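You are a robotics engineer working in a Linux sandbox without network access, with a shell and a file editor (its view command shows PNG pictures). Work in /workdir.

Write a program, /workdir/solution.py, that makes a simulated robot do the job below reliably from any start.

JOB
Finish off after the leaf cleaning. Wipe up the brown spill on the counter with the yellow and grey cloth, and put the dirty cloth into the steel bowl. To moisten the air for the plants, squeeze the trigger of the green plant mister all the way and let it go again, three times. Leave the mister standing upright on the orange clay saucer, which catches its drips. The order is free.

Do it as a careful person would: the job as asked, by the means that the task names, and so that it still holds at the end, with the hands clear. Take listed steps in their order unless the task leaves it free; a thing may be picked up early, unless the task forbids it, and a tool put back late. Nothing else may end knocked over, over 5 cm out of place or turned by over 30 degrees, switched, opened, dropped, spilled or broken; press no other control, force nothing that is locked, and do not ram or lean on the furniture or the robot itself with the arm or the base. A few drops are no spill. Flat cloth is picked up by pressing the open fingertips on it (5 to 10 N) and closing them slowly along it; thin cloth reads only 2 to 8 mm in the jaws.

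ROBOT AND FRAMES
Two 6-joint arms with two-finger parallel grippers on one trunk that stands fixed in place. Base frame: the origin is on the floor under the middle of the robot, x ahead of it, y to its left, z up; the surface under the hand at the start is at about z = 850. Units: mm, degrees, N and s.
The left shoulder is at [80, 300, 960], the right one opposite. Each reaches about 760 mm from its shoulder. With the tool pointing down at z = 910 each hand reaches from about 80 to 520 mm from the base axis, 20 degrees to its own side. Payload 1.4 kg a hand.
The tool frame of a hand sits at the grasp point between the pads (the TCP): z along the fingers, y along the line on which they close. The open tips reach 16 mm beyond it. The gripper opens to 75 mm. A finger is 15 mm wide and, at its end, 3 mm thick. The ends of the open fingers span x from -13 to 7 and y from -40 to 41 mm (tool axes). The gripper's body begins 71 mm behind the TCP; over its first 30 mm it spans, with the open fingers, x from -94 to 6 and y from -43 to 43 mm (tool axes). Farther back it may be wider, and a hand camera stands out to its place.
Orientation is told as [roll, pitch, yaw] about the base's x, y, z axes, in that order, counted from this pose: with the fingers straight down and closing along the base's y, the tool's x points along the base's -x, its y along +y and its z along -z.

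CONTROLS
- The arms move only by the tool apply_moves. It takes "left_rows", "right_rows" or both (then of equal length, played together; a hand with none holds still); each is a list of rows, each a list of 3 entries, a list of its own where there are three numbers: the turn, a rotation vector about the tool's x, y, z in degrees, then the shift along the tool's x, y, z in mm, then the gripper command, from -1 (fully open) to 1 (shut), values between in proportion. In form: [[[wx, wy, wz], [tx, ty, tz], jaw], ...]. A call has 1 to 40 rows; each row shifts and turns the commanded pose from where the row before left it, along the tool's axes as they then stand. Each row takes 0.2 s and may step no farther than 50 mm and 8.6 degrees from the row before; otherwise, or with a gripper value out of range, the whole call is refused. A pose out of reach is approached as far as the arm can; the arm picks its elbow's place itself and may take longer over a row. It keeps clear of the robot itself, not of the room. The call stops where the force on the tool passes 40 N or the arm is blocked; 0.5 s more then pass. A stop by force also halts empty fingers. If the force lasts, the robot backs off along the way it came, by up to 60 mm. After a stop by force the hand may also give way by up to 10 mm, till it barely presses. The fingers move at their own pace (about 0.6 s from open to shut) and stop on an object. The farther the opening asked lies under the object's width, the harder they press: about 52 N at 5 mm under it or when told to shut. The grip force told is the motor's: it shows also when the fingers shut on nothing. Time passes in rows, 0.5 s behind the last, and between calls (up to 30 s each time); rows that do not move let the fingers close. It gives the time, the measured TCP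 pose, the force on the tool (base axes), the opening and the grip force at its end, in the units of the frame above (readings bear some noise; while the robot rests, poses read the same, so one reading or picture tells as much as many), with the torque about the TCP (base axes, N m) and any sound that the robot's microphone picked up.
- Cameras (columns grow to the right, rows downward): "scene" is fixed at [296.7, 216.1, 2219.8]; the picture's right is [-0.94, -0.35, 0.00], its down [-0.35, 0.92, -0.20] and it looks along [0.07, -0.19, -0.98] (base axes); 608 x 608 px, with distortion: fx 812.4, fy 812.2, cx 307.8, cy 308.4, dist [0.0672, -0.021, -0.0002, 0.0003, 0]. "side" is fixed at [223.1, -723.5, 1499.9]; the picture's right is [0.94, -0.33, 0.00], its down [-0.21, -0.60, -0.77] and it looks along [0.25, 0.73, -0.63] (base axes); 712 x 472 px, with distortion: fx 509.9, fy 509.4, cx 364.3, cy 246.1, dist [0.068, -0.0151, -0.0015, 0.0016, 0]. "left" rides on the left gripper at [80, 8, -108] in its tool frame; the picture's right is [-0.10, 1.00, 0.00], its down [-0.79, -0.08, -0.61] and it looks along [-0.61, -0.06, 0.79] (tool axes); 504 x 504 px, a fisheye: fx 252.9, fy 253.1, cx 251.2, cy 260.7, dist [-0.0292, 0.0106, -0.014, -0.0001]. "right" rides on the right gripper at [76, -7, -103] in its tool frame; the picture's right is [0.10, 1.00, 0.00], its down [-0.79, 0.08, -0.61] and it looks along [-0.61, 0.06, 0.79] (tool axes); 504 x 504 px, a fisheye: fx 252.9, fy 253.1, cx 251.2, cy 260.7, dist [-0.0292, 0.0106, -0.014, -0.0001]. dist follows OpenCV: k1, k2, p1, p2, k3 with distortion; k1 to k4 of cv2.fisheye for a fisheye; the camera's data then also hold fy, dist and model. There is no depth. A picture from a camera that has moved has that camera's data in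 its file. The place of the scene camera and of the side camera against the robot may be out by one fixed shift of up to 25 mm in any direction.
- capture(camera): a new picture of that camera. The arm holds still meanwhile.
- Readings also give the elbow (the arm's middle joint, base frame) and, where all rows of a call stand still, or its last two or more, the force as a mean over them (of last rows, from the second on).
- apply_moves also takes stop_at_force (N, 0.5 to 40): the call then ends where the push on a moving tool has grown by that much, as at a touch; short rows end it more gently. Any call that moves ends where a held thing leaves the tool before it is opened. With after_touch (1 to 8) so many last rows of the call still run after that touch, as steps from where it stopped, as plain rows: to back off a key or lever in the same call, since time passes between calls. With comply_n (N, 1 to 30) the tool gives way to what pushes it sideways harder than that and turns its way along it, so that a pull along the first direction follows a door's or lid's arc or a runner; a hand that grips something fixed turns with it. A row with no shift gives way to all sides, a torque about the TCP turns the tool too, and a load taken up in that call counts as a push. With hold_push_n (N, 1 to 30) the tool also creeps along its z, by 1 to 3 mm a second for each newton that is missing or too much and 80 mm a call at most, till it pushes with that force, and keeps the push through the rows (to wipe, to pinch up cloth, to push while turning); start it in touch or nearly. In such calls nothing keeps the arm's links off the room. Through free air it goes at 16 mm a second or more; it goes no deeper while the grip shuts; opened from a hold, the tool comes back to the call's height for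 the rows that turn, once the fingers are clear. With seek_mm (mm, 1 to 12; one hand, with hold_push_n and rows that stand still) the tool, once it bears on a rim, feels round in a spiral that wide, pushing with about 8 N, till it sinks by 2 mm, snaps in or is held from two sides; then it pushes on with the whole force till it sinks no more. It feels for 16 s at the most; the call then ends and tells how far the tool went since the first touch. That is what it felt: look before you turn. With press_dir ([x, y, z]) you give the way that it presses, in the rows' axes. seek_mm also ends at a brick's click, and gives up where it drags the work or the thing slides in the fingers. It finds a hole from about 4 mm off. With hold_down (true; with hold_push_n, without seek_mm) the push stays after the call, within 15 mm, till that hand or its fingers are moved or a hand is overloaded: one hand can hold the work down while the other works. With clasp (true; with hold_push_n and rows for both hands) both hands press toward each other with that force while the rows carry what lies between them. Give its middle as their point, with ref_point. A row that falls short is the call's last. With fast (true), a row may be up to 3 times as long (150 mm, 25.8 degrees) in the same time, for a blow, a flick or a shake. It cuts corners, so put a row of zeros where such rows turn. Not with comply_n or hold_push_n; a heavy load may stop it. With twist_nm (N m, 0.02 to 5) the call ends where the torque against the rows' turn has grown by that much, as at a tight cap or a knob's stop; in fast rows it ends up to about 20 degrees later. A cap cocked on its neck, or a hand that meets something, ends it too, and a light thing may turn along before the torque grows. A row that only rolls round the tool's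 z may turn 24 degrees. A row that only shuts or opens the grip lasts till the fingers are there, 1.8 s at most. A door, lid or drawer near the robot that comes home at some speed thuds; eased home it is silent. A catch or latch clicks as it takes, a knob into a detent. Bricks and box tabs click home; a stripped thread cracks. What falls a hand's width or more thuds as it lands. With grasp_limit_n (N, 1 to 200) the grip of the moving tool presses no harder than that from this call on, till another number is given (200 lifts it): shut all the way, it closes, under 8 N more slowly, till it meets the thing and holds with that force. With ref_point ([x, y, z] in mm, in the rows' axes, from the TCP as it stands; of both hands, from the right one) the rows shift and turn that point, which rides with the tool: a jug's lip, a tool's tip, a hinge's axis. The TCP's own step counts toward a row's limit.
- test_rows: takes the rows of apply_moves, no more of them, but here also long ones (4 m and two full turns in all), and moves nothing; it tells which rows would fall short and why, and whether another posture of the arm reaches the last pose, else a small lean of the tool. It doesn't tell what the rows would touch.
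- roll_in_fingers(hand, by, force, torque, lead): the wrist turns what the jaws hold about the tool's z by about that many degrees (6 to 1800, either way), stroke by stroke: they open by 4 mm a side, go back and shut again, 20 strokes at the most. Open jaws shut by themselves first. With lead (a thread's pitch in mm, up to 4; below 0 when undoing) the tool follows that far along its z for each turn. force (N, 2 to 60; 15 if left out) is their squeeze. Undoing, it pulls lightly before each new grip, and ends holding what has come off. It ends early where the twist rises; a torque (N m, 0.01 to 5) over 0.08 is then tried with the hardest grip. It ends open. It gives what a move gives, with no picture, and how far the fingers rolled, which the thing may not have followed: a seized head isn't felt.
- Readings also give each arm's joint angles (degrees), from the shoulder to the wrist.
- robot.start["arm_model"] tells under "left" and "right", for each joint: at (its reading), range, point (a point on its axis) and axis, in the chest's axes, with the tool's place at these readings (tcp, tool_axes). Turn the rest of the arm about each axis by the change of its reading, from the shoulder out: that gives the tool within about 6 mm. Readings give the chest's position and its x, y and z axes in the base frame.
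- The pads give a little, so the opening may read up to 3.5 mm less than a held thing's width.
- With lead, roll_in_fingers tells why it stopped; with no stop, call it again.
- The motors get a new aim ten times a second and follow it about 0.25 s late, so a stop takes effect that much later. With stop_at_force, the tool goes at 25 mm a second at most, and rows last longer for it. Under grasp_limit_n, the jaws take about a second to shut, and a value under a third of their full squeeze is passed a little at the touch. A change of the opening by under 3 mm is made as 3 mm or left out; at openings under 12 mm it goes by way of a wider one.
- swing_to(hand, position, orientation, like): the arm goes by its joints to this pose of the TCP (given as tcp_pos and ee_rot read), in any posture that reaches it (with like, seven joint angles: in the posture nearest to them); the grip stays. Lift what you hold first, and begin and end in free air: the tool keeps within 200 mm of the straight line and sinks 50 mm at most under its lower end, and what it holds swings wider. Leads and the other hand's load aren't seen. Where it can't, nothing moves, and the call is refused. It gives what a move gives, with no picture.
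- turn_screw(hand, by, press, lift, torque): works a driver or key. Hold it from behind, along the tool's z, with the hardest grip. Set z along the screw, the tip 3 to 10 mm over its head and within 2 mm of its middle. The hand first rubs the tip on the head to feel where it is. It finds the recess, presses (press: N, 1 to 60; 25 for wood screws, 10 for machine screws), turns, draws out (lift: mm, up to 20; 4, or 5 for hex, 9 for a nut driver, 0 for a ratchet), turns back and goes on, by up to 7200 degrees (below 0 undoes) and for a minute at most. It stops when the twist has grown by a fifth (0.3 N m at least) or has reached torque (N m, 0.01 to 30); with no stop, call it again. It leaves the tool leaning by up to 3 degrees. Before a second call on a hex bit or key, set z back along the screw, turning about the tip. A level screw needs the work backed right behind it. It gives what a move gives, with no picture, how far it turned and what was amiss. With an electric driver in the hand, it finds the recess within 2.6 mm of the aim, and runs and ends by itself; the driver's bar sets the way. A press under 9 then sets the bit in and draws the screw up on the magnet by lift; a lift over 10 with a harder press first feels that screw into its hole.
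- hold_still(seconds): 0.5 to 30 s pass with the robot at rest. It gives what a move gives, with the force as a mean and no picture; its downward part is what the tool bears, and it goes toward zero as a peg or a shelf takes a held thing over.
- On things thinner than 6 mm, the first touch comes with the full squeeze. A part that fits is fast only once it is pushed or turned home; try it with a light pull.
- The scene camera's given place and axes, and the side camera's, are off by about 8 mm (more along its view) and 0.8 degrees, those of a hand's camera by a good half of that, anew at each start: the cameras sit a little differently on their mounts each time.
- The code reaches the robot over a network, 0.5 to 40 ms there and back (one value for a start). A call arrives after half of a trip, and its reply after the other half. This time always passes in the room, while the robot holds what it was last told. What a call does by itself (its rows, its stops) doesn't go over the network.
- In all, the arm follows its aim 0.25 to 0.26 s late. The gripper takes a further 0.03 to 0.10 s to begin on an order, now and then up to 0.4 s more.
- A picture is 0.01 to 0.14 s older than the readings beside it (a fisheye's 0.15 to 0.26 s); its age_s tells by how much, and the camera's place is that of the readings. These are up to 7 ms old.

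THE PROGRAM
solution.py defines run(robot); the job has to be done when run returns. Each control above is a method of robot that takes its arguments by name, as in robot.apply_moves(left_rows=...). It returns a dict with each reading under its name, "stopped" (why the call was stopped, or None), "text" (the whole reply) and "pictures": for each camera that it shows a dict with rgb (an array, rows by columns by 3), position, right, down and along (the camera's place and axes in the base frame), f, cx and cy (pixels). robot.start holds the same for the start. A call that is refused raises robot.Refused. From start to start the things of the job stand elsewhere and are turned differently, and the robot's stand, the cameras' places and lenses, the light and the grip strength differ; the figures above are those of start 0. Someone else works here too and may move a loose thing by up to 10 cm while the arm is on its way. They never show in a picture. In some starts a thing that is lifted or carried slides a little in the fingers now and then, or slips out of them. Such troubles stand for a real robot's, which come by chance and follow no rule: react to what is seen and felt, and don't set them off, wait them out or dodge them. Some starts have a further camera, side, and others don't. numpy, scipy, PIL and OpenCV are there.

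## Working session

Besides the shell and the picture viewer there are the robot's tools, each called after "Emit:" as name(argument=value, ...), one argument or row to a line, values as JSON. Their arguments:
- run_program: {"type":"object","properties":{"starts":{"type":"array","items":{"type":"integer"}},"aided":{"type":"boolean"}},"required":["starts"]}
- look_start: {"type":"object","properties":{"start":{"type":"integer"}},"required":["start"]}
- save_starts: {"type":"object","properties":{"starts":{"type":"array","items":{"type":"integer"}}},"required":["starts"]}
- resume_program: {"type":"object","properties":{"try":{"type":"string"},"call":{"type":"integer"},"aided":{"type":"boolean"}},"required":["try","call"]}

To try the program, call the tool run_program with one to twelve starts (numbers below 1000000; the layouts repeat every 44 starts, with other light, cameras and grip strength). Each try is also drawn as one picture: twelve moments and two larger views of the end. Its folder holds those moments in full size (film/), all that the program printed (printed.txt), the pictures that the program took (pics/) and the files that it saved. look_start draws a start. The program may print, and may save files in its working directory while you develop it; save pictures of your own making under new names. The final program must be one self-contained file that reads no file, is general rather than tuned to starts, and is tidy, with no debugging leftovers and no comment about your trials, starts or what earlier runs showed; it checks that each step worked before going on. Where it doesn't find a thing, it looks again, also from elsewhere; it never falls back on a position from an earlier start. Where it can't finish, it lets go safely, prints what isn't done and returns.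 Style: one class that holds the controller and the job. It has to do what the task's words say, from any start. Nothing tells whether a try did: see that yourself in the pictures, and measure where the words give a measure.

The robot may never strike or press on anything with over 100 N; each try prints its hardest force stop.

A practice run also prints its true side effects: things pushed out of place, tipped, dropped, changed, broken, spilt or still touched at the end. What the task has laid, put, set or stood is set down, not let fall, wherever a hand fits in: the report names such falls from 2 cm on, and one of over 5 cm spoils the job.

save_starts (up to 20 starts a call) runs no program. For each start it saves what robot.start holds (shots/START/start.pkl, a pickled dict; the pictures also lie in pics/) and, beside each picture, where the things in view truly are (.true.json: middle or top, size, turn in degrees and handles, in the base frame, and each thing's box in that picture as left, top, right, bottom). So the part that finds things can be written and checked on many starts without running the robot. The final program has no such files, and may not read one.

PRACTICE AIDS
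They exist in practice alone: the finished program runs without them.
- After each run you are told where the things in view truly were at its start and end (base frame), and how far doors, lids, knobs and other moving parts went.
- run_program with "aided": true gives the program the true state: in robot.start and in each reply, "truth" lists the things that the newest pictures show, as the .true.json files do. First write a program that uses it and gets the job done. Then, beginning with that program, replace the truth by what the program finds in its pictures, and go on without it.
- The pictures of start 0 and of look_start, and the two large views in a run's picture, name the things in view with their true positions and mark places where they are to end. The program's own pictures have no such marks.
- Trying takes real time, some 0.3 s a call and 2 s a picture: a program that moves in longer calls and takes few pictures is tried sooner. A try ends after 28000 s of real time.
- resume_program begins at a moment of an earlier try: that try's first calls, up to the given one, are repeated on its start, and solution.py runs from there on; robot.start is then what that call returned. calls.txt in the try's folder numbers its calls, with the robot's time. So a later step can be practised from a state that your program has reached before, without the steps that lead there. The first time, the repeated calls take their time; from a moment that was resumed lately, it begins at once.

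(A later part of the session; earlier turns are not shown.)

```bash
cd /workdir && cat src/30_models.py src/40_find.py
```

```text
    # ------------------------------------------------------------------- shapes

    @classmethod
    def mister_parts(cls):
        """The mister's green parts, its label and its white head: x toward the nozzle, z up from the foot."""
        green = [cls.lathe([(0, 30.5), (3, 33), (33, 33)], 32),
                 cls.lathe([(89, 33), (101, 33), (106, 31.8), (141.5, 12)], 32),
                 cls.lathe([(141.5, 12), (162, 12)]),
                 cls.lathe([(162, 14.5), (181, 14.5)]),
                 cls.lathe([(181, 10.5), (194, 10.5)]),
                 cls.prism([(31, 200), (39, 200), (46, 175), (39.5, 175)], 6),
                 cls.prism([(46, 175), (39.5, 175), (38.5, 155), (43.5, 155)], 6),
                 cls.prism([(44, 205), (57, 205), (57, 221), (44, 221)], 8)]
        label = [cls.lathe([(33, 33), (89, 33)], 32)]
        head = [cls.prism([(43, 203), (43, 221), (39, 223), (-26, 221), (-33, 215), (-37, 200),
                           (-17, 193), (11, 193)], 12),
                cls.prism([(-37, 200), (-40, 185), (-35, 178), (-17, 193)], 12)]
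        return green, label, head

    @staticmethod
    def finger_parts(opening):
        """The fingers in the tool frame, and the block that they stand on."""
        fingers = []
        face = opening / 2
        for side in (-1, 1):
            sections = [[[6, side * face, z], [6, side * (face + thick), z],
                         [back, side * face, z], [back, side * (face + 1), z]]
                        for z, back, thick in FINGER_SECTIONS]
            fingers += [np.array(a + b, float) for a, b in zip(sections, sections[1:])]
        block = np.array(list(itertools.product((-90, 8), (-25 - face, 25 + face), (-35, -70))), float)
        return fingers, [block]

    # ----------------------------------------------------------- finding things

    def plan_view(self, pic, image, height, unseen=0.0):
        """The image laid out on the plan, as if all in it were at this height over the counter."""
        pixels = self.project(pic, np.dstack([PLAN, np.full(PLAN.shape[:2], COUNTER + height)])).astype(np.float32)
        view = cv2.remap(image.astype(np.float32), pixels[..., 0], pixels[..., 1], cv2.INTER_LINEAR)
        view[~self.in_view(pic, pixels)] = unseen
        return view

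    def balanced(self, pic):
        """The picture's colours, scaled so that the bare counter has 1 in each."""
        if 'balanced' not in pic:
            rgb = cv2.GaussianBlur(pic['rgb'].astype(np.float32), (0, 0), 0.7)
            middle = (abs(PLAN[..., 0] - 600) < 230) & (abs(PLAN[..., 1]) < 300)
            colours = self.plan_view(pic, rgb, 0)[middle]
            light = colours.min(1)
            pale = colours[(light >= 0.6 * np.percentile(light, 90)) & (light >= 0.6 * colours.max(1))]
            pic['balanced'] = rgb / np.maximum(np.median(pale, 0) if len(pale) else rgb.mean((0, 1)), 1)
        return pic['balanced']

    @staticmethod
    def greenness(rgb):
        rgb = rgb.astype(np.float32)
        return rgb[..., 1] - 0.9 * rgb[..., 0] - 0.25 * rgb[..., 2]

    @staticmethod
    def blobs(mask, least_area):
        """The connected patches of a plan mask with at least that many square mm, largest first."""
        labels, count = ndimage.label(mask)
        areas = np.bincount(labels.ravel(), minlength=count + 1)[1:] * PLAN_STEP ** 2
        return [labels == 1 + i for i in np.argsort(-areas) if areas[i] >= least_area]

    def find_round(self, pic, image, height, radius, inner, outer):
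        """Middle and contrast of the circle where the image is highest just inside against just outside."""
        reach = int((radius + outer[1]) / PLAN_STEP) + 1
        beyond = np.hypot(*np.mgrid[-reach:reach + 1, -reach:reach + 1]) * PLAN_STEP - radius
        inside, outside = (((beyond >= low) & (beyond <= high)).astype(np.float32) for low, high in (inner, outer))
        score = cv2.filter2D(self.plan_view(pic, image, height), -1, inside / inside.sum() - outside / outside.sum(),
                             borderType=cv2.BORDER_REPLICATE)
        score[PLAN[..., 0] < 300] = 0
        peak = np.unravel_index(np.argmax(score), score.shape)
        top = (score > 0.93 * score[peak]) & (np.linalg.norm(PLAN - PLAN[peak], axis=-1) < 15)
        return np.r_[PLAN[top].mean(0), COUNTER] if top.any() else None, score[peak]

    def find_saucer(self, pic):
        red, green, _ = np.moveaxis(self.balanced(pic), -1, 0)
        orange = np.clip(((red - green) / (red + green + 0.1) - 0.08) / 0.12, 0, 1)
        middle, contrast = self.find_round(pic, orange, SAUCER_HEIGHT, SAUCER_RADIUS, (-12, -1), (1, 12))
        return middle if contrast > 0.35 else None

    def find_bowl(self, pic):
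        dark = np.clip((0.8 - self.balanced(pic).max(-1)) / 0.3, 0, 1)
        middle, contrast = self.find_round(pic, dark, BOWL_HEIGHT, BOWL_RADIUS, (-18, -7), (-4, 8))
        return middle if contrast > 0.3 else None

    def match_model(self, pic, layers, pose, ways, reach):
        """Slide a model along two ways, up to reach pixels, to where the picture speaks most for it.

        layers: from back to front, pairs of evidence (an image from -1 to 1, or None) and convex parts.
        Returns the evidence summed under the model, its mean, and the pose.
        """
        origin, axes = pose
        outlines = [[self.project(pic, part @ axes.T + origin) for part in parts] for _, parts in layers]
        corners = np.vstack(sum(outlines, []))
        low = np.floor(corners.min(0))
        size = np.minimum(np.ceil(corners.max(0) - low).astype(int) + 1, 900)
        canvas = np.zeros(size[::-1], np.uint8)
        for number, group in enumerate(outlines, 1):
            for outline in group:
                hull = cv2.convexHull(((outline - low) * 16).astype(np.int32))
                cv2.fillConvexPoly(canvas, hull, number, shift=4)
        score, area = 0, 1
        for number, (evidence, _) in enumerate(layers, 1):
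            if evidence is not None:
                window = cv2.warpAffine(evidence, np.c_[np.eye(2), reach - low], tuple(size + 2 * reach))
                score = score + cv2.matchTemplate(window, (canvas == number).astype(np.float32), cv2.TM_CCORR)
                area += (canvas == number).sum()
        _, total, _, place = cv2.minMaxLoc(score)
        middle = origin + 120 * axes[:, 2]
        rates = (self.project(pic, middle + ways) - self.project(pic, middle)).T
        return total, total / area, (origin + np.linalg.solve(rates, np.subtract(place, reach)) @ ways, axes)

    def match_mister(self, pic, pose, reach, head_only=False):
        """Match the mister, or just its head and nozzle, in a picture from above."""
        if 'green' not in pic:
            pic['green'] = np.clip((self.greenness(self.balanced(pic)) - 0.02) / 0.12, -1, 1)
            blue = self.balanced(pic)[..., 2]
            around = cv2.medianBlur((100 * np.where(blue < 0.7, 0.95, np.minimum(blue, 2))).astype(np.uint8), 61) / 100
            pic['white'] = np.clip((blue / around - 1.1) / 0.1, -1, 1).astype(np.float32)
        body, label, head = self.mister_parts()
        top = self.prism([(43, 219), (39, 223), (-26, 221), (-31, 217)], 11)
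        layers = [(pic['green'], body[:1]), (None, label), (pic['green'], body[1:-1]),
                  (pic['green'], body[-1:]), (None, head), (pic['white'], [top])]
        return self.match_model(pic, layers[3:] if head_only else layers, pose, np.eye(3)[:2], reach)

    def find_mister(self, pic):
        """Pose of the upright mister in a picture from above, or None."""
        green = self.plan_view(pic, self.greenness(self.balanced(pic)), 100) > 0.1
        matches = [self.match_mister(pic, (np.r_[PLAN[blob].mean(0), COUNTER], self.turn(yaw * UP)), 25)
                   for blob in self.blobs(green, 600)[:3] for yaw in range(0, 360, 12)]
        if not matches:
            return None
        foot, axes = max(matches, key=lambda match: match[0])[2]
        _, share, pose = max((self.match_mister(pic, (foot, self.turn(yaw * UP) @ axes), 5)
                              for yaw in range(-10, 11, 2)), key=lambda match: match[0])
        self.dbg = share
        return pose if share > 0.5 else None

    def find_cloth(self, pic):
        """Plan points of the cloth's yellow face, or None."""
        red, green, blue = np.moveaxis(self.balanced(pic), -1, 0)
        yellow = (np.minimum(red, green) - blue > 0.15 * green + 0.05) & (green > 0.95 * red) & (red > 0.7 * green)
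        patches = self.blobs(self.plan_view(pic, yellow, 10) > 0.5, 2500)
        return PLAN[patches[0]] if patches else None

    def brownness(self, pic):
        """On the plan, how much browner than the bare counter each place is; not a number where it is hidden."""
        red, green, blue = np.moveaxis(self.plan_view(pic, self.balanced(pic), 0), -1, 0)
        warmth = (red - blue) / (red + blue + 0.05)
        redness = (red - green) / (red + green + 0.05)
        plain = (green > 0.4) & (redness > 0.1 * warmth - 0.03) & (redness < 0.5 * warmth + 0.03)
        plain &= (warmth > -0.08) & (warmth < 0.27)
        return np.where(plain, warmth, np.nan)

    def find_spill(self, pic):
        """Plan mask of the spill with the drops round it, or None."""
        brown = ndimage.binary_opening(self.brownness(pic) > 0.06) & (PLAN[..., 0] > 300)
        patches = self.blobs(ndimage.binary_opening(brown, iterations=3), 900)
        return brown & ndimage.binary_dilation(patches[0], iterations=10) if patches else None
```

```bash
cd /workdir && cat src/50_arm.py
```

```text
    # ------------------------------------------------------------ the arm's shape

    def joints(self, hand, pose):
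        """A point on each joint's axis and the axes for one tool pose or many, and about how many mm are to spare."""
        position, axes = pose
        ahead = axes[..., 2]
        wrist = position - axes @ WRIST_TO_TCP
        outward = self.unit((wrist - self.base[hand]) * LEVEL)
        side = np.cross(UP, outward)
        link = self.unit(ahead - side * self.dot(ahead, side))
        shoulder, bend = self.base[hand] + SHOULDER_OFFSET * outward, wrist - WRIST_LINK * link
        line = self.unit(bend - shoulder)
        span = self.dot(bend - shoulder, line)
        part = (UPPER_ARM ** 2 - FOREARM ** 2 + span ** 2) / (2 * span)
        elbow = shoulder + part * line + np.sqrt(np.maximum(UPPER_ARM ** 2 - part ** 2, 0)) * np.cross(line, side)
        forearm = self.unit(bend - elbow)
        nod = np.degrees(np.arctan2(self.dot(np.cross(forearm, link), side), self.dot(forearm, link))) - 13.8
        sway = np.degrees(np.arcsin(np.clip(self.dot(ahead, side), -1, 1)))
        roll = np.degrees(np.arctan2(self.dot(axes[..., 0], side), self.dot(axes[..., 1], side)))
        slack = UPPER_ARM + FOREARM - span
        spare = np.min([slack, 3 * slack - 11, self.dot(bend - shoulder, outward) - 20, span - 150,
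                        2 * (88 - abs(nod)), 2 * (80 - abs(sway)), 2 * (115 - abs(roll))], axis=0)
        return (np.array(np.broadcast_arrays(self.base[hand], shoulder, elbow, bend, wrist, wrist)),
                np.array(np.broadcast_arrays(UP, side, side, side, np.cross(link, side), ahead)), spare[..., 0])

    def jacobian(self, hand, pose):
        """The tool's shift (mm) and turn (radians) for a radian of each joint."""
        points, axes, _ = self.joints(hand, pose)
        return np.hstack([np.cross(axes, pose[0] - points), axes]).T

    def joint_way(self, hand, start, goal):
        """How far each joint turns between two poses near each other."""
        twist = np.r_[goal[0] - start[0], np.radians(self.turn_vector(goal[1] @ start[1].T))]
        weights = np.array([1, 1, 1, 200, 200, 200])
        jacobian = self.jacobian(hand, goal) * weights[:, None]
        return np.linalg.solve(jacobian.T @ jacobian + 400 * np.eye(6), jacobian.T @ (twist * weights))

    @staticmethod
    def from_post(points, foot, radius, height):
        """Distances from an upright cylinder."""
        beside = np.linalg.norm((points - foot)[..., :2], axis=-1) - radius
        beyond = points[..., 2] - foot[2] - height
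        return np.hypot(np.maximum(beside, 0), np.maximum(beyond, 0)) + np.minimum(np.maximum(beside, beyond), 0)

    def from_bowl(self, points):
        """Distances from the bowl's wall."""
        radius, height = np.linalg.norm((points - self.bowl)[..., :2], axis=-1), points[..., 2] - COUNTER - BOWL_HEIGHT
        return np.where(height > 0, np.hypot(radius - BOWL_RADIUS, height),
                        abs(np.hypot(radius, 0.95 * height) - BOWL_RADIUS))

    def from_mister(self, points):
        """Distances from the mister's bottle and from the box round its head and trigger."""
        foot, axes = self.mister
        beyond = abs((points - foot) @ axes - [8, 0, 180]) - [50, 15, 45]
        head = np.linalg.norm(np.maximum(beyond, 0), axis=-1) + np.minimum(beyond.max(-1), 0)
        return np.minimum(head, self.from_post(points, foot, BOTTLE_RADIUS, 130))

    def stretch(self, start, end, shares):
        """Positions and axes at these shares of the straight way between two poses."""
        return (start[0] + np.outer(shares, end[0] - start[0]),
                self.turn(np.outer(shares, self.turn_vector(end[1] @ start[1].T))) @ start[1])

    def between(self, poses, step, turn=7.0):
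        """Poses along the straight lines through the given ones, without the first."""
        filled = []
        for start, end in zip(poses, poses[1:]):
            angle = np.linalg.norm(self.turn_vector(end[1] @ start[1].T))
            count = int(np.ceil(max(1, np.linalg.norm(end[0] - start[0]) / step, angle / turn)))
            filled += zip(*self.stretch(start, end, np.arange(1, count + 1) / count))
        return filled

    def trace(self, poses):
        """Positions and axes close together along a path."""
        pieces = [self.stretch(start, end, np.linspace(0, 1, 13)) for start, end in zip(poses, poses[1:] or poses)]
        return tuple(np.concatenate(part) for part in zip(*pieces))

    def room(self, hand, path, with_mister=True):
        """At each pose of a traced path, how far the arm keeps from the counter, from the things and from its limits."""
        positions, axes = path
        joints, _, spare = self.joints(hand, path)
        shares = np.linspace(0, 1, 9)[1:, None, None]
        points = np.concatenate([*(a + shares * (b - a) for a, b in zip(joints[1:4], joints[2:5])),
                                 positions + np.einsum('pij,bj->bpi', axes, HAND_BALLS[:, :3])])
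        over_counter = (points[..., 0] > 250) & (np.linalg.norm(points - positions, axis=-1) > 75)
        gaps = [np.where(over_counter, points[..., 2] - COUNTER, 500)]
        if self.bowl is not None:
            gaps.append(self.from_bowl(points))
        if self.saucer is not None:
            gaps.append(self.from_post(points, self.saucer, SAUCER_RADIUS, SAUCER_HEIGHT))
        if self.mister is not None and with_mister:
            gaps.append(self.from_mister(points))
        gaps = np.min(gaps, axis=0) - np.r_[ARM_RADII, HAND_BALLS[:, 3]][:, None]
        return np.minimum(gaps.min(0), 10 + 2 * spare)

    def ease(self, hand, poses, with_mister=True, enough=30):
        """The least room along a path, in mm up to enough."""
        return min(enough, self.room(hand, self.trace(poses), with_mister).min())

    @staticmethod
    def tightness(room):
        """A smooth cost that grows wherever the room gets less than about 30 mm."""
        return 6 * np.log(np.exp(-5.0) + np.exp(-room / 6).mean())

    # ------------------------------------------------------------------- moving

    def pose(self, hand):
        return self.readings[hand + '_tcp_pos'] + self.offset[hand], self.attitude(*self.readings[hand + '_ee_rot'])

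    def lag(self, hand):
        return np.linalg.norm(self.command[hand][0] - self.pose(hand)[0])

    def send(self, hand, commands, openings):
        rows = [[self.turn_vector(axes.T @ next_axes).tolist(), (axes.T @ (next_position - position)).tolist(),
                 float(np.clip(1 - 2 * opening / FULL_OPENING, -1, 1))]
                for (position, axes), (next_position, next_axes), opening
                in zip([self.command[hand], *commands], commands, openings)]
        reply = self.robot.apply_moves(**{hand + '_rows': rows})
        self.readings.update(reply)
        self.command[hand], self.opening[hand] = commands[-1], openings[-1]
        return reply

    def play(self, hand, commands, openings=None):
        """Send the hand through these commanded poses, a row each; returns the last reply."""
        openings = [self.opening[hand]] * len(commands) if openings is None else openings
        for first in range(0, len(commands), 40):
            reply = self.send(hand, commands[first:first + 40], openings[first:first + 40])
            if reply['stopped'] or 'out of reach' in reply['text']:
                self.resync(hand, reply['stopped'] or '')
                break
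        return reply

    def resync(self, hand, stop):
        """Take it that the hand is told to be where it has come to rest."""
        self.trim[hand][:] = 0
        if self.load[hand] < 1 or 'left the tool' in stop:
            self.load[hand] = 0.0
        if stop and self.load[hand]:
            # A stop lets the arm sink under its load, perhaps onto something, so the load is taken up again first.
            position, axes = self.command[hand] = self.pose(hand)
            commands = self.between([(position, axes), self.aim(hand, (position + 10 * UP, axes))], 25)
            self.send(hand, commands, [self.opening[hand]] * len(commands))
        self.command[hand] = self.aim(hand, self.pose(hand))

    def aim(self, hand, pose, sliding=np.zeros(6)):
        """The command that brings the soft arm to a pose, against its load and its joints' friction."""
        points, axes, _ = self.joints(hand, pose)
        angles = self.trim[hand] + self.load[hand] * SOFTNESS * self.jacobian(hand, pose)[2] + STICKING * sliding
        position, tool = pose
        for point, axis, angle in zip(points[::-1], axes[::-1], angles[::-1]):
            spin = self.turn(np.degrees(angle) * axis)
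            position, tool = point + spin @ (position - point), spin @ tool
        return position, tool

    def reachable(self, hand, pose):
        """The pose, drawn in as far as it takes to keep the elbow a little bent."""
        points, _, _ = self.joints(hand, pose)
        span = points[3] - points[1]
        return pose[0] - max(0, np.linalg.norm(span) - LONGEST_SPAN) * self.unit(span), pose[1]

    def move(self, hand, *poses, step=40):
        """Take the hand along straight lines through the poses; tells whether it went unhindered."""
        path = [self.pose(hand), *(self.reachable(hand, pose) for pose in self.between([self.pose(hand), *poses], 60, 20))]
        sliding = np.clip(self.joint_way(hand, path[-2], path[-1]) / np.radians(0.15), -1, 1)
        commands = [self.command[hand], *(self.aim(hand, pose) for pose in path[1:-1]), self.aim(hand, path[-1], sliding)]
        return not self.play(hand, self.between(commands, step))['stopped']

    def learn_trim(self, hand, pose):
        """Correct the next commands for how far the hand has come to rest from this pose."""
        rest = self.joint_way(hand, self.pose(hand), self.reachable(hand, pose))
        self.trim[hand] += 0.7 * rest / max(1, abs(rest).max() / 0.025)

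    def settle(self, hand, pose, within=1.5, tries=4, step=40):
        """Move to a pose and correct what is left."""
        pose = self.reachable(hand, pose)
        for _ in range(tries):
            if not self.move(hand, pose, step=step) or np.linalg.norm(self.pose(hand)[0] - pose[0]) < within:
                return
            self.learn_trim(hand, pose)
            if self.lag(hand) > LONGEST_LAG:
                return

    def set_opening(self, hand, opening, rows=1, rest=0):
        """Open or shut the fingers on the spot; tells whether that went unhindered."""
        openings = [*np.linspace(self.opening[hand], opening, rows + 1)[1:], *[opening] * rest]
        return not self.play(hand, [self.command[hand]] * len(openings), openings)['stopped']

    def tool_pose(self, position, tilt, yaw):
        """The tool leaning by tilt from straight down, its fingers pointing toward yaw."""
        return np.array(position, float), self.attitude(0, -tilt, yaw)

    @staticmethod
    def yaw_of(axes):
        return np.degrees(np.arctan2(-axes[0, 1], axes[1, 1]))

    @staticmethod
    def tilt_of(axes):
        return np.degrees(np.arccos(np.clip(-axes[2, 2], -1, 1)))

    def bearing(self, hand, place):
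        return np.degrees(np.arctan2(*(place[:2] - self.base[hand][:2])[::-1]))

    def parking(self, hand):
        yaw = 15 if hand == LEFT else -40
        place = self.base[hand] + self.turn(yaw * UP) @ [260, 0, 0]
        return self.tool_pose([*place[:2], COUNTER + 230], 50, yaw)

    def follow(self, hand, way, step=40):
        """Go along a way leg by leg, with a look after each; tells whether nothing came between."""
        poses = self.between([self.pose(hand), *way], step, 15)
        for leg in np.array_split(np.arange(len(poses)), np.ceil(len(poses) / 6)):
            if not self.move(hand, *(poses[i] for i in leg), step=step) or self.things_moved():
                return False
            if self.load[hand]:
                self.learn_trim(hand, poses[leg[-1]])
        return True

    def clear_way(self, hand, goal):
        """Poses that take the empty hand to a goal, clear of things."""
        def above(pose, height, back):
            yaw, tilt = self.yaw_of(pose[1]), self.tilt_of(pose[1])
            place = pose[0] - self.turn(yaw * UP) @ [back, 0, 0]
            return self.tool_pose([*place[:2], max(place[2], COUNTER + height)], np.clip(tilt, 0.7 * height - 85, 70), yaw)

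        start = self.pose(hand)
        ways = [[goal]] + [[above(start, height, leave), above(goal, height, arrive), goal]
                           for height, leave, arrive in itertools.product((150, 210, 270), (0, 60), (0, 60))]
        ways += [[above(goal, height, arrive), goal] for height in (150, 210, 270) for arrive in (0, 60)]

        def cost(way):
            length = sum(np.linalg.norm(b[0] - a[0]) for a, b in zip([start, *way], way))
            return self.tightness(self.room(hand, self.trace([start, *way]))) + 0.005 * length

        way = min(ways, key=cost)
        if self.ease(hand, [start, *way]) < min(5, self.ease(hand, [start]), self.ease(hand, [goal])) - 8:
            raise Unfinished(f'the {hand} hand has no clear way')
        self.trim[hand][:] = 0
        return way

    def travel(self, hand, goal):
        if not self.move(hand, *self.clear_way(hand, goal)):
            raise Unfinished(f'the {hand} hand met something on its way')

    def park(self, hand):
        position, axes = self.pose(hand)
        if np.linalg.norm(position - self.parking(hand)[0]) > 25:
            if position[2] < COUNTER + 100:
                raised = self.tool_pose([*position[:2], COUNTER + 150], max(self.tilt_of(axes), 12), self.yaw_of(axes))
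                self.move(hand, raised, step=25)
            self.travel(hand, self.parking(hand))

    def shift_frame(self, hand, shift):
        """Learn that the hand is that far from where it was thought; the other one is taken to be alike till it is known."""
        self.placed.add(hand)
        for each in HANDS:
            if each == hand or each not in self.placed:
                self.offset[each] = self.offset[each] + shift
                self.base[each] = self.base[each] + shift
                self.command[each] = (self.command[each][0] + shift, self.command[each][1])

    @staticmethod
    def other(hand):
        return RIGHT if hand == LEFT else LEFT

    # ------------------------------------------------------------------ looking

    def look(self, camera):
        if camera in HANDS:
            # A hand's picture is older than its readings, so the arm has to be at rest for a while.
            self.readings.update(self.robot.hold_still(seconds=0.5))
        pic = dict(self.robot.capture(camera=camera)['pictures'][camera])
        pic['position'] = np.array(pic['position'], float)
        if camera in HANDS:
            pic['position'] += self.offset[camera]
            self.correct_mount(camera, pic)
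        return pic

    def views(self):
        """Pictures of the counter, from ever more places."""
        yield self.look('scene')
        for hand in HANDS:
            self.park(hand)
        yield self.look('scene')
        if 'side' in self.robot.start['pictures']:
            yield self.look('side')
        for hand, yaw in ((LEFT, -30), (RIGHT, 30)):
            self.travel(hand, self.tool_pose(self.base[hand] + self.turn(yaw * UP) @ [330, 0, 220], 50, yaw))
            pic = self.look(hand)
            self.park(hand)
            yield pic

    def refresh(self, pic, *names):
        """Update those of these things that the picture shows; returns the others."""
        missing = []
        for name in names:
            found = getattr(self, 'find_' + name)(pic)
            if found is None:
                missing.append(name)
            else:
                setattr(self, name, found)
        return missing

    def survey(self, *names):
        """Find these things anew, and on the way whatever else stands about."""
        for pic in self.views():
            if pic.get('model') != 'fisheye':
                self.refresh(pic, *{'bowl', 'saucer', 'mister'}.difference(names))
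            names = self.refresh(pic, *names)
            if not names:
                return
        raise Unfinished('could not find the ' + ' and the '.join(names))

    def things_moved(self):
        """Look from above; tells whether the bowl, the saucer or the standing mister is somewhere else now."""
        def places():
            return [self.bowl, self.saucer, None if self.mister is None else self.collar(self.mister)]

        before, mister = places(), self.mister
        self.refresh(self.look('scene'), 'bowl', 'saucer', *(['mister'] if self.hold is None else []))
        shifts = [0 if old is None else np.linalg.norm(new - old) for old, new in zip(before, places())]
        note('   shifts', np.round(shifts))
        if mister is not None and shifts[2] < 15:
            self.mister = mister
        return max(shifts) >= 15

    def correct_mount(self, hand, pic):
        """Place a hand's camera by the open fingers that it sees."""
        position, axes = self.pose(hand)
        camera_axes = np.array([pic['right'], pic['down'], pic['along']]).T
        fingers, block = self.finger_parts(FULL_OPENING)
        layers = [(-pic['rgb'].mean(2), fingers), (None, block)]
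        for shift in itertools.product((0, -8, 8), repeat=2):
            if self.mount_share[hand] > 0.95 or self.readings[hand + '_opening'] < FULL_OPENING - 1.5:
                break
            (origin, seen), share, _ = self.fit_model(pic, layers, (position + camera_axes[:, :2] @ shift, axes),
                                                      [4, 4, 4, 0.4, 0.4, 0.4], [12, 6, 3, 2])
            if share > max(0.6, self.mount_share[hand]):
                self.mount[hand] = (seen.T @ (pic['position'] - origin), seen.T @ camera_axes)
                self.mount_share[hand] = share
        if hand in self.mount:
            pic['position'] = position + axes @ self.mount[hand][0]
            pic['right'], pic['down'], pic['along'] = (axes @ self.mount[hand][1]).T
```

```bash
cd /workdir && cat src/60_mister.py
```

```text
    # --------------------------------------------------------------- the mister

    def search_mister(self, pic, green):
        """Roughly where a hand's camera shows the mister, some way from its last known place."""
        body, label, _ = self.mister_parts()
        evidence = np.clip(green / np.percentile(pic['rgb'][..., 1], 80) / 0.06 - 1.3, -1, 1).astype(np.float32)
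        foot, axes = self.mister
        ahead = self.unit((foot - pic['position']) * LEVEL)
        ways = np.array([np.cross(UP, ahead), UP])
        for reach, depths in ((70, (-40, -20, 0, 20, 40)), (12, (-10, 0, 10))):
            foot = max((self.match_model(pic, [(None, label), (evidence, body)], (foot + depth * ahead, axes), ways, reach)
                        for depth in depths), key=lambda match: match[0])[2][0]
        return foot

    def sight_mister(self, hand):
        """The mister's pose as the hand's camera shows it near its last known place, or None."""
        pic = self.look(hand)
        green = self.greenness(pic['rgb'])
        body, label, head = self.mister_parts()
        position, axes = self.pose(hand)
        hidden = [part @ axes.T + position for part in sum(self.finger_parts(self.readings[hand + '_opening']), [])]
        middle = np.array([0, 0, 150.0])
        layers = [(green, [part - middle for part in body]), (None, [part - middle for part in label + head])]
        feet = [self.mister[0], *(self.mister[0] + 12 * np.vstack([axes.T, -axes.T]))]
        if np.linalg.norm(self.collar(self.mister) - position) > 80:
            feet.insert(0, self.search_mister(pic, green))
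        fits = []
        for foot in feet:
            fits.append(self.fit_model(pic, layers, (foot + self.mister[1] @ middle, self.mister[1]),
                                       [15, 15, 15, 5, 5, 3], [16, 10, 6, 3, 2], hidden))
            if fits[-1][1] > 0.85:
                break
        (origin, axes), share, strength = max(fits, key=lambda fit: fit[1])
        self.dbg = (pic, share, strength, (origin - axes @ middle, axes), hidden)
        return (origin - axes @ middle, axes) if share > 0.6 and axes[2, 2] > 0.95 else None

    def grip_on(self, mister, yaw, place, back=0.0):
        """Tool pose for a grip from the side at this yaw against the mister, or that far before it."""
        foot, axes = mister
        forward, height, rise = place
        tool = axes @ self.attitude(0, -90 - rise, yaw)
        return foot + axes @ ([forward, 0, height] - self.turn(yaw * UP) @ [back, 0, 0]) - tool @ EDGE_POINT, tool

    def grip_room(self, hand, mister, yaw, place, back=STAND_OFF):
        return self.ease(hand, [self.grip_on(mister, yaw, place, each) for each in (back, 0)], with_mister=False)

    def choose_grip(self, hand, mister, place):
        """The merit and the yaw against the mister of this hand's best grip."""
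        return max((self.grip_room(hand, mister, side + skew, place) - 0.7 * abs(skew), side + skew)
                   for side in (-90, 90) for skew in (-12, -6, 0, 6, 12))

    @staticmethod
    def collar(mister):
        return mister[0] + 160 * mister[1][:, 2]

    def adopt(self, hand, seen):
        """Set the hand's frame by the mister, which it sees where it is known to stand."""
        shift = self.collar(self.mister) - self.collar(seen)
        self.shift_frame(hand, shift)
        self.mister = seen[0] + shift, seen[1]

    def approach_mister(self, hand, yaw, place, opening, daring):
        """Bring the fingers to just before the mister; tells whether it was found there, with the room foreseen.

        daring: by how many mm more than usual the room may turn out less.
        """
        self.opening[hand] = FULL_OPENING
        least_room = min(self.grip_room(hand, self.mister, yaw, place) - 6, 14) - daring
        if not self.follow(hand, self.clear_way(hand, self.grip_on(self.mister, yaw, place, STAND_OFF))):
            return False
        seen = self.sight_mister(hand)
        if seen is None or np.linalg.norm(self.collar(seen) - self.collar(self.mister)) > 70:
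            return False
        self.adopt(hand, seen)
        self.opening[hand] = opening
        for back in (62, 32):
            if self.grip_room(hand, self.mister, yaw, place, back) < least_room:
                return False
            self.settle(hand, self.grip_on(self.mister, yaw, place, back), within=2.5, tries=3, step=20)
            seen = self.sight_mister(hand)
            if seen is None or np.linalg.norm(self.collar(seen) - self.collar(self.mister)) > 18:
                return False
            self.adopt(hand, seen)
        return not self.things_moved()

    def enclose_mister(self, hand, yaw, place):
        """Set the fingers on both sides of the collar, their sloping upper edge at the height of the trigger's knee."""
        for attempt in range(6):
            position = self.pose(hand)[0]
            goal = self.grip_on(self.mister, yaw, place)
            sink, aside, deeper = (position - goal[0]) @ goal[1]
            if abs(aside) < 3.5 and abs(sink) < 5 and abs(deeper) < 6 and abs(0.83 * deeper - sink) < 2.5 + 0.3 * attempt:
                return True
            if deeper < -15:
                self.settle(hand, self.grip_on(self.mister, yaw, place, 12), within=2, tries=3, step=10)
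            self.settle(hand, goal, within=1.5, tries=2, step=8)
            seen = self.sight_mister(hand)
            if seen is None or np.linalg.norm(self.collar(seen) - self.collar(self.mister)) > 8:
                return False
            self.adopt(hand, seen)
        return False

    def withdraw(self, hand):
        """Draw the fingers back from the mister."""
        position, axes = self.pose(hand)
        self.move(hand, *self.way_out((position, axes)), step=15)

    def way_out(self, pose):
        position, axes = pose
        ahead = self.unit(axes[:, 2] * LEVEL)
        return [(position - back * ahead + rise * UP, axes) for back, rise in ((12, 0), (42, 22), (52, 85))]

    def squeeze(self, hand):
        """Pull the trigger and let it go; tells whether it went all the way."""
        position, axes = self.command[hand]
        # The hand follows the trigger, so that the bottle stays where it stands.
        commands = [(position - 7 * share * self.mister[1][:, 0], axes) for share in np.linspace(0, 1, 5)]
        openings = np.linspace(FULL_OPENING, 30, 5)
        shut, back = [1, 2, 3, 4, 4, 4, 4, 4], [3, 2, 1, 0, 0, 0, 0]
        reply = self.play(hand, [commands[i] for i in shut], openings[shut])
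        note('   squeezed', reply[hand + '_opening'], reply[hand + '_gripper_force'])
        self.play(hand, [commands[i] for i in back], openings[back])
        return 'click' in reply['text'] or (44 < reply[hand + '_opening'] < 53 and reply[hand + '_gripper_force'] > 15)

    def mist(self):
        for attempt in range(8):
            if self.squeezes == SQUEEZES:
                return
            self.survey('mister')
            (merit, yaw), hand = max(((self.choose_grip(each, self.mister, TRIGGER_GRIP), each) for each in (LEFT, RIGHT)),
                                     key=lambda choice: choice[0][0] + 15 * (choice[1] == LEFT))
            if merit < -20:
                raise Unfinished('the trigger is out of reach')
            self.park(self.other(hand))
            if not self.approach_mister(hand, yaw, TRIGGER_GRIP, FULL_OPENING, 5 * attempt):
                self.back_away(hand)
                continue
            while self.squeezes < SQUEEZES and self.enclose_mister(hand, yaw, TRIGGER_GRIP) and self.squeeze(hand):
                self.squeezes += 1
                seen = self.sight_mister(hand)
                if seen is None:
                    break
                self.mister = seen
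            self.withdraw(hand)
        if self.squeezes < SQUEEZES:
            raise Unfinished(f'the trigger was squeezed only {self.squeezes} times')

    def back_away(self, hand):
        if np.linalg.norm(self.pose(hand)[0] - self.collar(self.mister)) < 90:
            self.withdraw(hand)

    def held_at(self, hold, foot, yaw, lean=0):
        """Tool pose that has the held mister with its foot there; hold is its pose in the tool frame."""
        tool = self.attitude(0, -90, yaw)
        tipped = self.turn(-lean * tool[:, 1])
        tool = tipped @ self.turn(np.degrees(np.cross(tool @ hold[1][:, 2], self.vertical))) @ tool
        return foot + 160 * tipped[:, 2] + 33 * np.sin(np.radians(lean)) * UP - tool @ self.collar(hold), tool

    def planned_hold(self, yaw, place):
        position, axes = self.grip_on((np.zeros(3), np.eye(3)), yaw, place)
        return -position @ axes, axes.T

    def stance_pose(self, hand, hold, spot, stance, height=0.0):
        """Tool pose with the mister on or over a spot; a stance is a yaw, how far short of the spot, and a lean."""
        yaw, short, lean = stance
        return self.held_at(hold, spot - short * self.unit((spot - self.base[hand]) * LEVEL) + height * UP, yaw, lean)

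    def stance_merit(self, hand, hold, spot, stance):
        over, down = (self.stance_pose(hand, hold, spot, stance, height) for height in (CARRY_HEIGHT - SAUCER_FLOOR, 0))
        room = self.ease(hand, [over, down, *self.way_out(down)], with_mister=False, enough=27)
        return room - 0.4 * stance[1] - 0.7 * stance[2] - 0.03 * abs(stance[0])

    def stances(self, hand, hold, spot):
        """Merits and stances with which the held mister can be stood on a spot and let go, best first."""
        choices = [max((self.stance_merit(hand, hold, spot, (yaw, *stretch)), (yaw, *stretch))
                       for yaw in yaws for stretch in STRETCHES)
                   for yaws in self.bearing(hand, spot) + np.arange(-70, 71, 10).reshape(5, 3)]
        return [choice for choice in sorted(choices, reverse=True) if choice[0] >= max(choices)[0] - 12]

    def carry_way(self, hand, hold, spot, stances):
        """The best way to over this spot, no higher than the bowl makes it: its least room, its stance and its poses."""
        start = self.pose(hand)
        first = np.r_[(start[0] + start[1] @ self.collar(hold))[:2], 0, self.yaw_of(start[1]), 0]
        scale = np.array([20, 20, 20, 10, 5])

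        def poses(values, end):
            return [*(self.held_at(hold, [x, y, COUNTER + height], yaw, lean)
                      for x, y, height, yaw, lean in values.reshape(3, 5) * scale), end]

        def room(way):
            path = self.trace([start, *way])
            bottle = path[0] + path[1] @ (hold[0] + 100 * hold[1][:, 2])
            passing = self.from_post(bottle, self.bowl, BOWL_RADIUS, 200) - BOTTLE_RADIUS
            return np.minimum(passing, self.room(hand, path, with_mister=False)), path[0]

        def cost(values, end):
            gaps, positions = room(poses(values, end))
            _, _, heights, yaws, leans = (values.reshape(3, 5) * scale).T
            return (self.tightness(gaps) + 0.02 * np.linalg.norm(np.diff(positions, axis=0), axis=1).sum()
                    + 0.03 * heights.sum() + 0.1 * leans.sum() + 0.002 * (np.diff(np.r_[first[3], yaws]) ** 2).sum())

        bounds = np.array([(300, 900), (-500, 300), (CARRY_HEIGHT, 120), (-90, 90), (0, 14)]) / scale[:, None]
        ways = []
        for (merit, stance), height in itertools.product(stances[:3], (CARRY_HEIGHT, 110)):
            end = self.stance_pose(hand, hold, spot, stance, COUNTER + CARRY_HEIGHT - spot[2])
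            guess = first + np.outer([0.1, 0.5, 0.9], np.r_[spot[:2], 0, stance[0], stance[2]] - first)
            guess[:, 2] = height
            best = optimize.minimize(cost, (guess / scale).ravel(), (end,), 'L-BFGS-B', bounds=np.tile(bounds, (3, 1)),
                                     options={'maxiter': 15, 'eps': 0.02})
            way = poses(best.x, end)
            ways.append((merit - best.fun, room(way)[0].min(), stance, way))
        return max(ways, key=lambda way: way[0])[1:]

    def gripping(self, hand):
        return 17 < self.readings[hand + '_opening'] < 34

    def check_hold(self, hand):
        """Look how the mister sits in the fingers now; tells whether it was seen."""
        position, axes = self.pose(hand)
        if self.hold is not None:
            self.mister = position + axes @ self.hold[0], axes @ self.hold[1]
        seen = self.sight_mister(hand)
        if seen is not None:
            position, axes = self.pose(hand)
            self.mister, self.hold = seen, (axes.T @ (seen[0] - position), axes.T @ seen[1])
        return seen is not None

    def bear(self, hand, weight, pose, step=12):
        self.load[hand] = weight
        return self.move(hand, pose, step=step)

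    def lift_mister(self, hand):
        """Shut the fingers on the collar and take the weight; tells whether the mister is held."""
        self.set_opening(hand, 0, rows=5, rest=3)
        if not (self.gripping(hand) and self.check_hold(hand)):
            return False
        position, axes = self.pose(hand)
        self.vertical = self.mister[1][:, 2]
        self.bear(hand, MISTER_WEIGHT, (position, axes))
        self.settle(hand, (position + CARRY_HEIGHT * UP, axes), within=3, tries=3, step=16)
        return self.gripping(hand)

    def stand_mister(self, hand, goal):
        """Lower the mister till something bears it; tells whether that was at the height it should be."""
        self.settle(hand, (goal[0] + 8 * UP, goal[1]), within=3, tries=2, step=14)
        self.trim[hand][:] = 0
        self.bear(hand, 0.0, goal, step=7)
        note('   too high by', self.pose(hand)[0] - goal[0])
        return self.pose(hand)[0][2] < goal[0][2] + 13

    def let_go_mister(self, hand):
        """Open the fingers, lower them till the head no longer rests on them, and draw them back."""
        self.trim[hand][:] = 0
        self.bear(hand, 0.0, self.pose(hand), step=8)
        self.set_opening(hand, self.readings[hand + '_opening'] - 5)
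        self.set_opening(hand, COLLAR_OPENING, rows=4, rest=2)
        for _ in range(6):
            if not self.check_hold(hand):
                break
            too_high = (EDGE_POINT - self.hold[0]) @ self.hold[1][:, 2] - COLLAR_GRIPS[0][1]
            if too_high < 4:
                break
            position, axes = self.pose(hand)
            self.settle(hand, (position - (too_high + 2) * UP, axes), within=3, tries=2, step=8)
        self.hold = None
        self.withdraw(hand)

    def spoilt_hold(self, hand, first_hold, spot):
        """Whether the mister has slid in the fingers so far that a new grip serves much better at this spot."""
        if np.linalg.norm(self.collar(self.hold) - self.collar(first_hold)) < 7:
            return False
        merit, first_merit = (self.stances(hand, hold, spot)[0][0] for hold in (self.hold, first_hold))
        return merit < min(first_merit - 10, 0)

    def carry_mister(self, hand, first_hold, staging=None):
        """Carry the held mister to the saucer, or to a staging spot and its stance, and stand it there."""
        stance = None
        for _ in range(12):
            self.check_hold(hand)
            if not self.gripping(hand):
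                return
            pic = self.look('scene')
            self.refresh(pic, 'saucer', 'bowl')
            self.place_by_head(hand, pic)
            spot = self.saucer + SAUCER_FLOOR * UP
            if staging is None and first_hold is not None and self.spoilt_hold(hand, first_hold, spot):
                staging, stance = self.staging_place(hand, self.hold, hand), None
            spot, stances = (spot, self.stances(hand, self.hold, spot)) if staging is None else (staging[0], [(30, staging[1])])
            note('   stances', [(round(m), np.round(s)) for m, s in stances])
            distance = np.inf
            if stance and (staging or self.stance_merit(hand, self.hold, spot, stance) > stances[0][0] - 7):
                over = self.stance_pose(hand, self.hold, spot, stance, COUNTER + CARRY_HEIGHT - spot[2])
                distance = np.linalg.norm((self.reachable(hand, over)[0] - self.pose(hand)[0])[:2])
            if distance > 30:
                _, stance, way = self.carry_way(hand, self.hold, spot, stances)
                self.follow(hand, way, step=20)
                continue
            if distance < (6 if self.lag(hand) < LONGEST_LAG else 10):
                if self.stand_mister(hand, self.stance_pose(hand, self.hold, spot, stance)):
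                    return
                self.load[hand] = MISTER_WEIGHT
            self.settle(hand, over, within=3, tries=3, step=20)
        if self.gripping(hand):
            self.stand_aside(hand)

    def stand_aside(self, hand):
        """Stand the held mister on the counter where it is, or beside the saucer toward the middle of the counter."""
        position, axes = self.pose(hand)
        foot, yaw = (position + axes @ self.collar(self.hold)) * LEVEL + COUNTER * UP, self.yaw_of(axes)
        if np.linalg.norm(foot - self.saucer) < SAUCER_RADIUS + 50:
            feet = [self.saucer + self.turn(angle * UP) @ [SAUCER_RADIUS + 50, 0, 0] for angle in range(60, 181, 20)]
            foot = max(feet, key=lambda spot: min(self.ease(hand, [self.held_at(self.hold, spot, yaw)], with_mister=False),
                                                  np.linalg.norm(spot - self.bowl) - BOWL_RADIUS - 40))
            self.bear(hand, MISTER_WEIGHT, self.held_at(self.hold, foot + CARRY_HEIGHT * UP, yaw))
        self.stand_mister(hand, self.held_at(self.hold, foot, yaw))

    def place_by_head(self, hand, pic):
        """Set the hand's frame by the held mister's head, where this picture from above shows it."""
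        axes = self.turn(np.degrees(np.cross(self.vertical, UP))) @ self.mister[1]
        foot = self.collar(self.mister) - 160 * axes[:, 2]
        _, share, pose = self.match_mister(pic, (foot, axes), 14, head_only=True)
        note('   head', '%.2f' % share, pose[0] - foot)
        if share > 0.5:
            self.shift_frame(hand, pose[0] - foot)
            self.mister = self.mister[0] + pose[0] - foot, self.mister[1]

    def staging_place(self, hand, hold, taker):
        """A spot and a stance where this hand can stand the mister so that the taker gets a good grip on it."""
        choices = []
        for x, y, yaw in itertools.product(range(590, 750, 30), range(-120, 130, 30), range(-30, 31, 15)):
            foot = np.array([x, y, COUNTER])
            gaps = [np.linalg.norm(foot - self.saucer) - SAUCER_RADIUS, np.linalg.norm(foot - self.bowl) - BOWL_RADIUS]
            if self.cloth is not None:
                gaps.append(np.linalg.norm(self.cloth - foot[:2], axis=1).min() - 25)
            if self.spill is not None:
                gaps.append(np.linalg.norm(PLAN[self.spill] - foot[:2], axis=1).min())
            pose = self.held_at(hold, foot, yaw)
            merit = min(min(gaps) - 40, 2 * self.joints(hand, pose)[2])
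            if merit > 10:
                merit = min(merit, self.ease(hand, [pose, *self.way_out(pose)], with_mister=False),
                            *(self.choose_grip(taker, (foot, pose[1] @ hold[1]), place)[0] for place in COLLAR_GRIPS))
                way = np.linalg.norm((foot - self.mister[0])[:2])
                choices.append((merit - 0.02 * way - 0.05 * abs(yaw), foot, (yaw, 0, 0)))
        if not choices:
            raise Unfinished('there is no place to hand the mister over')
        return max(choices, key=lambda choice: choice[0])[1:]

    def on_saucer(self):
        return np.linalg.norm((self.mister[0] - self.saucer)[:2]) < 27

    def plan_placing(self, daring):
        """The next grip on the collar: its hand, yaw and place, and its staging if the other hand is to go on from there."""
        spot, self.vertical = self.saucer + SAUCER_FLOOR * UP, UP
        plans = []
        for hand, place in itertools.product(HANDS, COLLAR_GRIPS):
            taking, yaw = self.choose_grip(hand, self.mister, place)
            helping, helper_yaw = self.choose_grip(self.other(hand), self.mister, COLLAR_GRIPS[0])
            leaving = self.stances(hand, self.planned_hold(yaw, place), spot)[0][0]
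            note('   plan', hand, np.round([taking, helping, leaving]))
            plans += [(leaving + min(taking, 25), False, hand, yaw, place),
                      (leaving + min(helping, 25) - 3 - daring, True, self.other(hand), helper_yaw, COLLAR_GRIPS[0])]
        merit, staged, hand, yaw, place = max(plans)
        if merit < -70:
            raise Unfinished('the mister or the saucer is out of reach')
        return hand, yaw, place, self.staging_place(hand, self.planned_hold(yaw, place), self.other(hand)) if staged else None

    def place_mister(self):
        for attempt in range(10):
            self.survey('mister', 'saucer')
            if self.on_saucer():
                return
            self.refresh(self.look('scene'), 'cloth')
            hand, yaw, place, staging = self.plan_placing(4 * attempt)
            self.park(self.other(hand))
            if not self.approach_mister(hand, yaw, place, COLLAR_OPENING, 4 * attempt):
                self.back_away(hand)
                continue
            if self.enclose_mister(hand, yaw, place) and self.lift_mister(hand):
                self.carry_mister(hand, self.planned_hold(yaw, place) if attempt < 5 else None, staging)
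            self.let_go_mister(hand)
            self.park(hand)
        raise Unfinished('the mister is not on the saucer')
```

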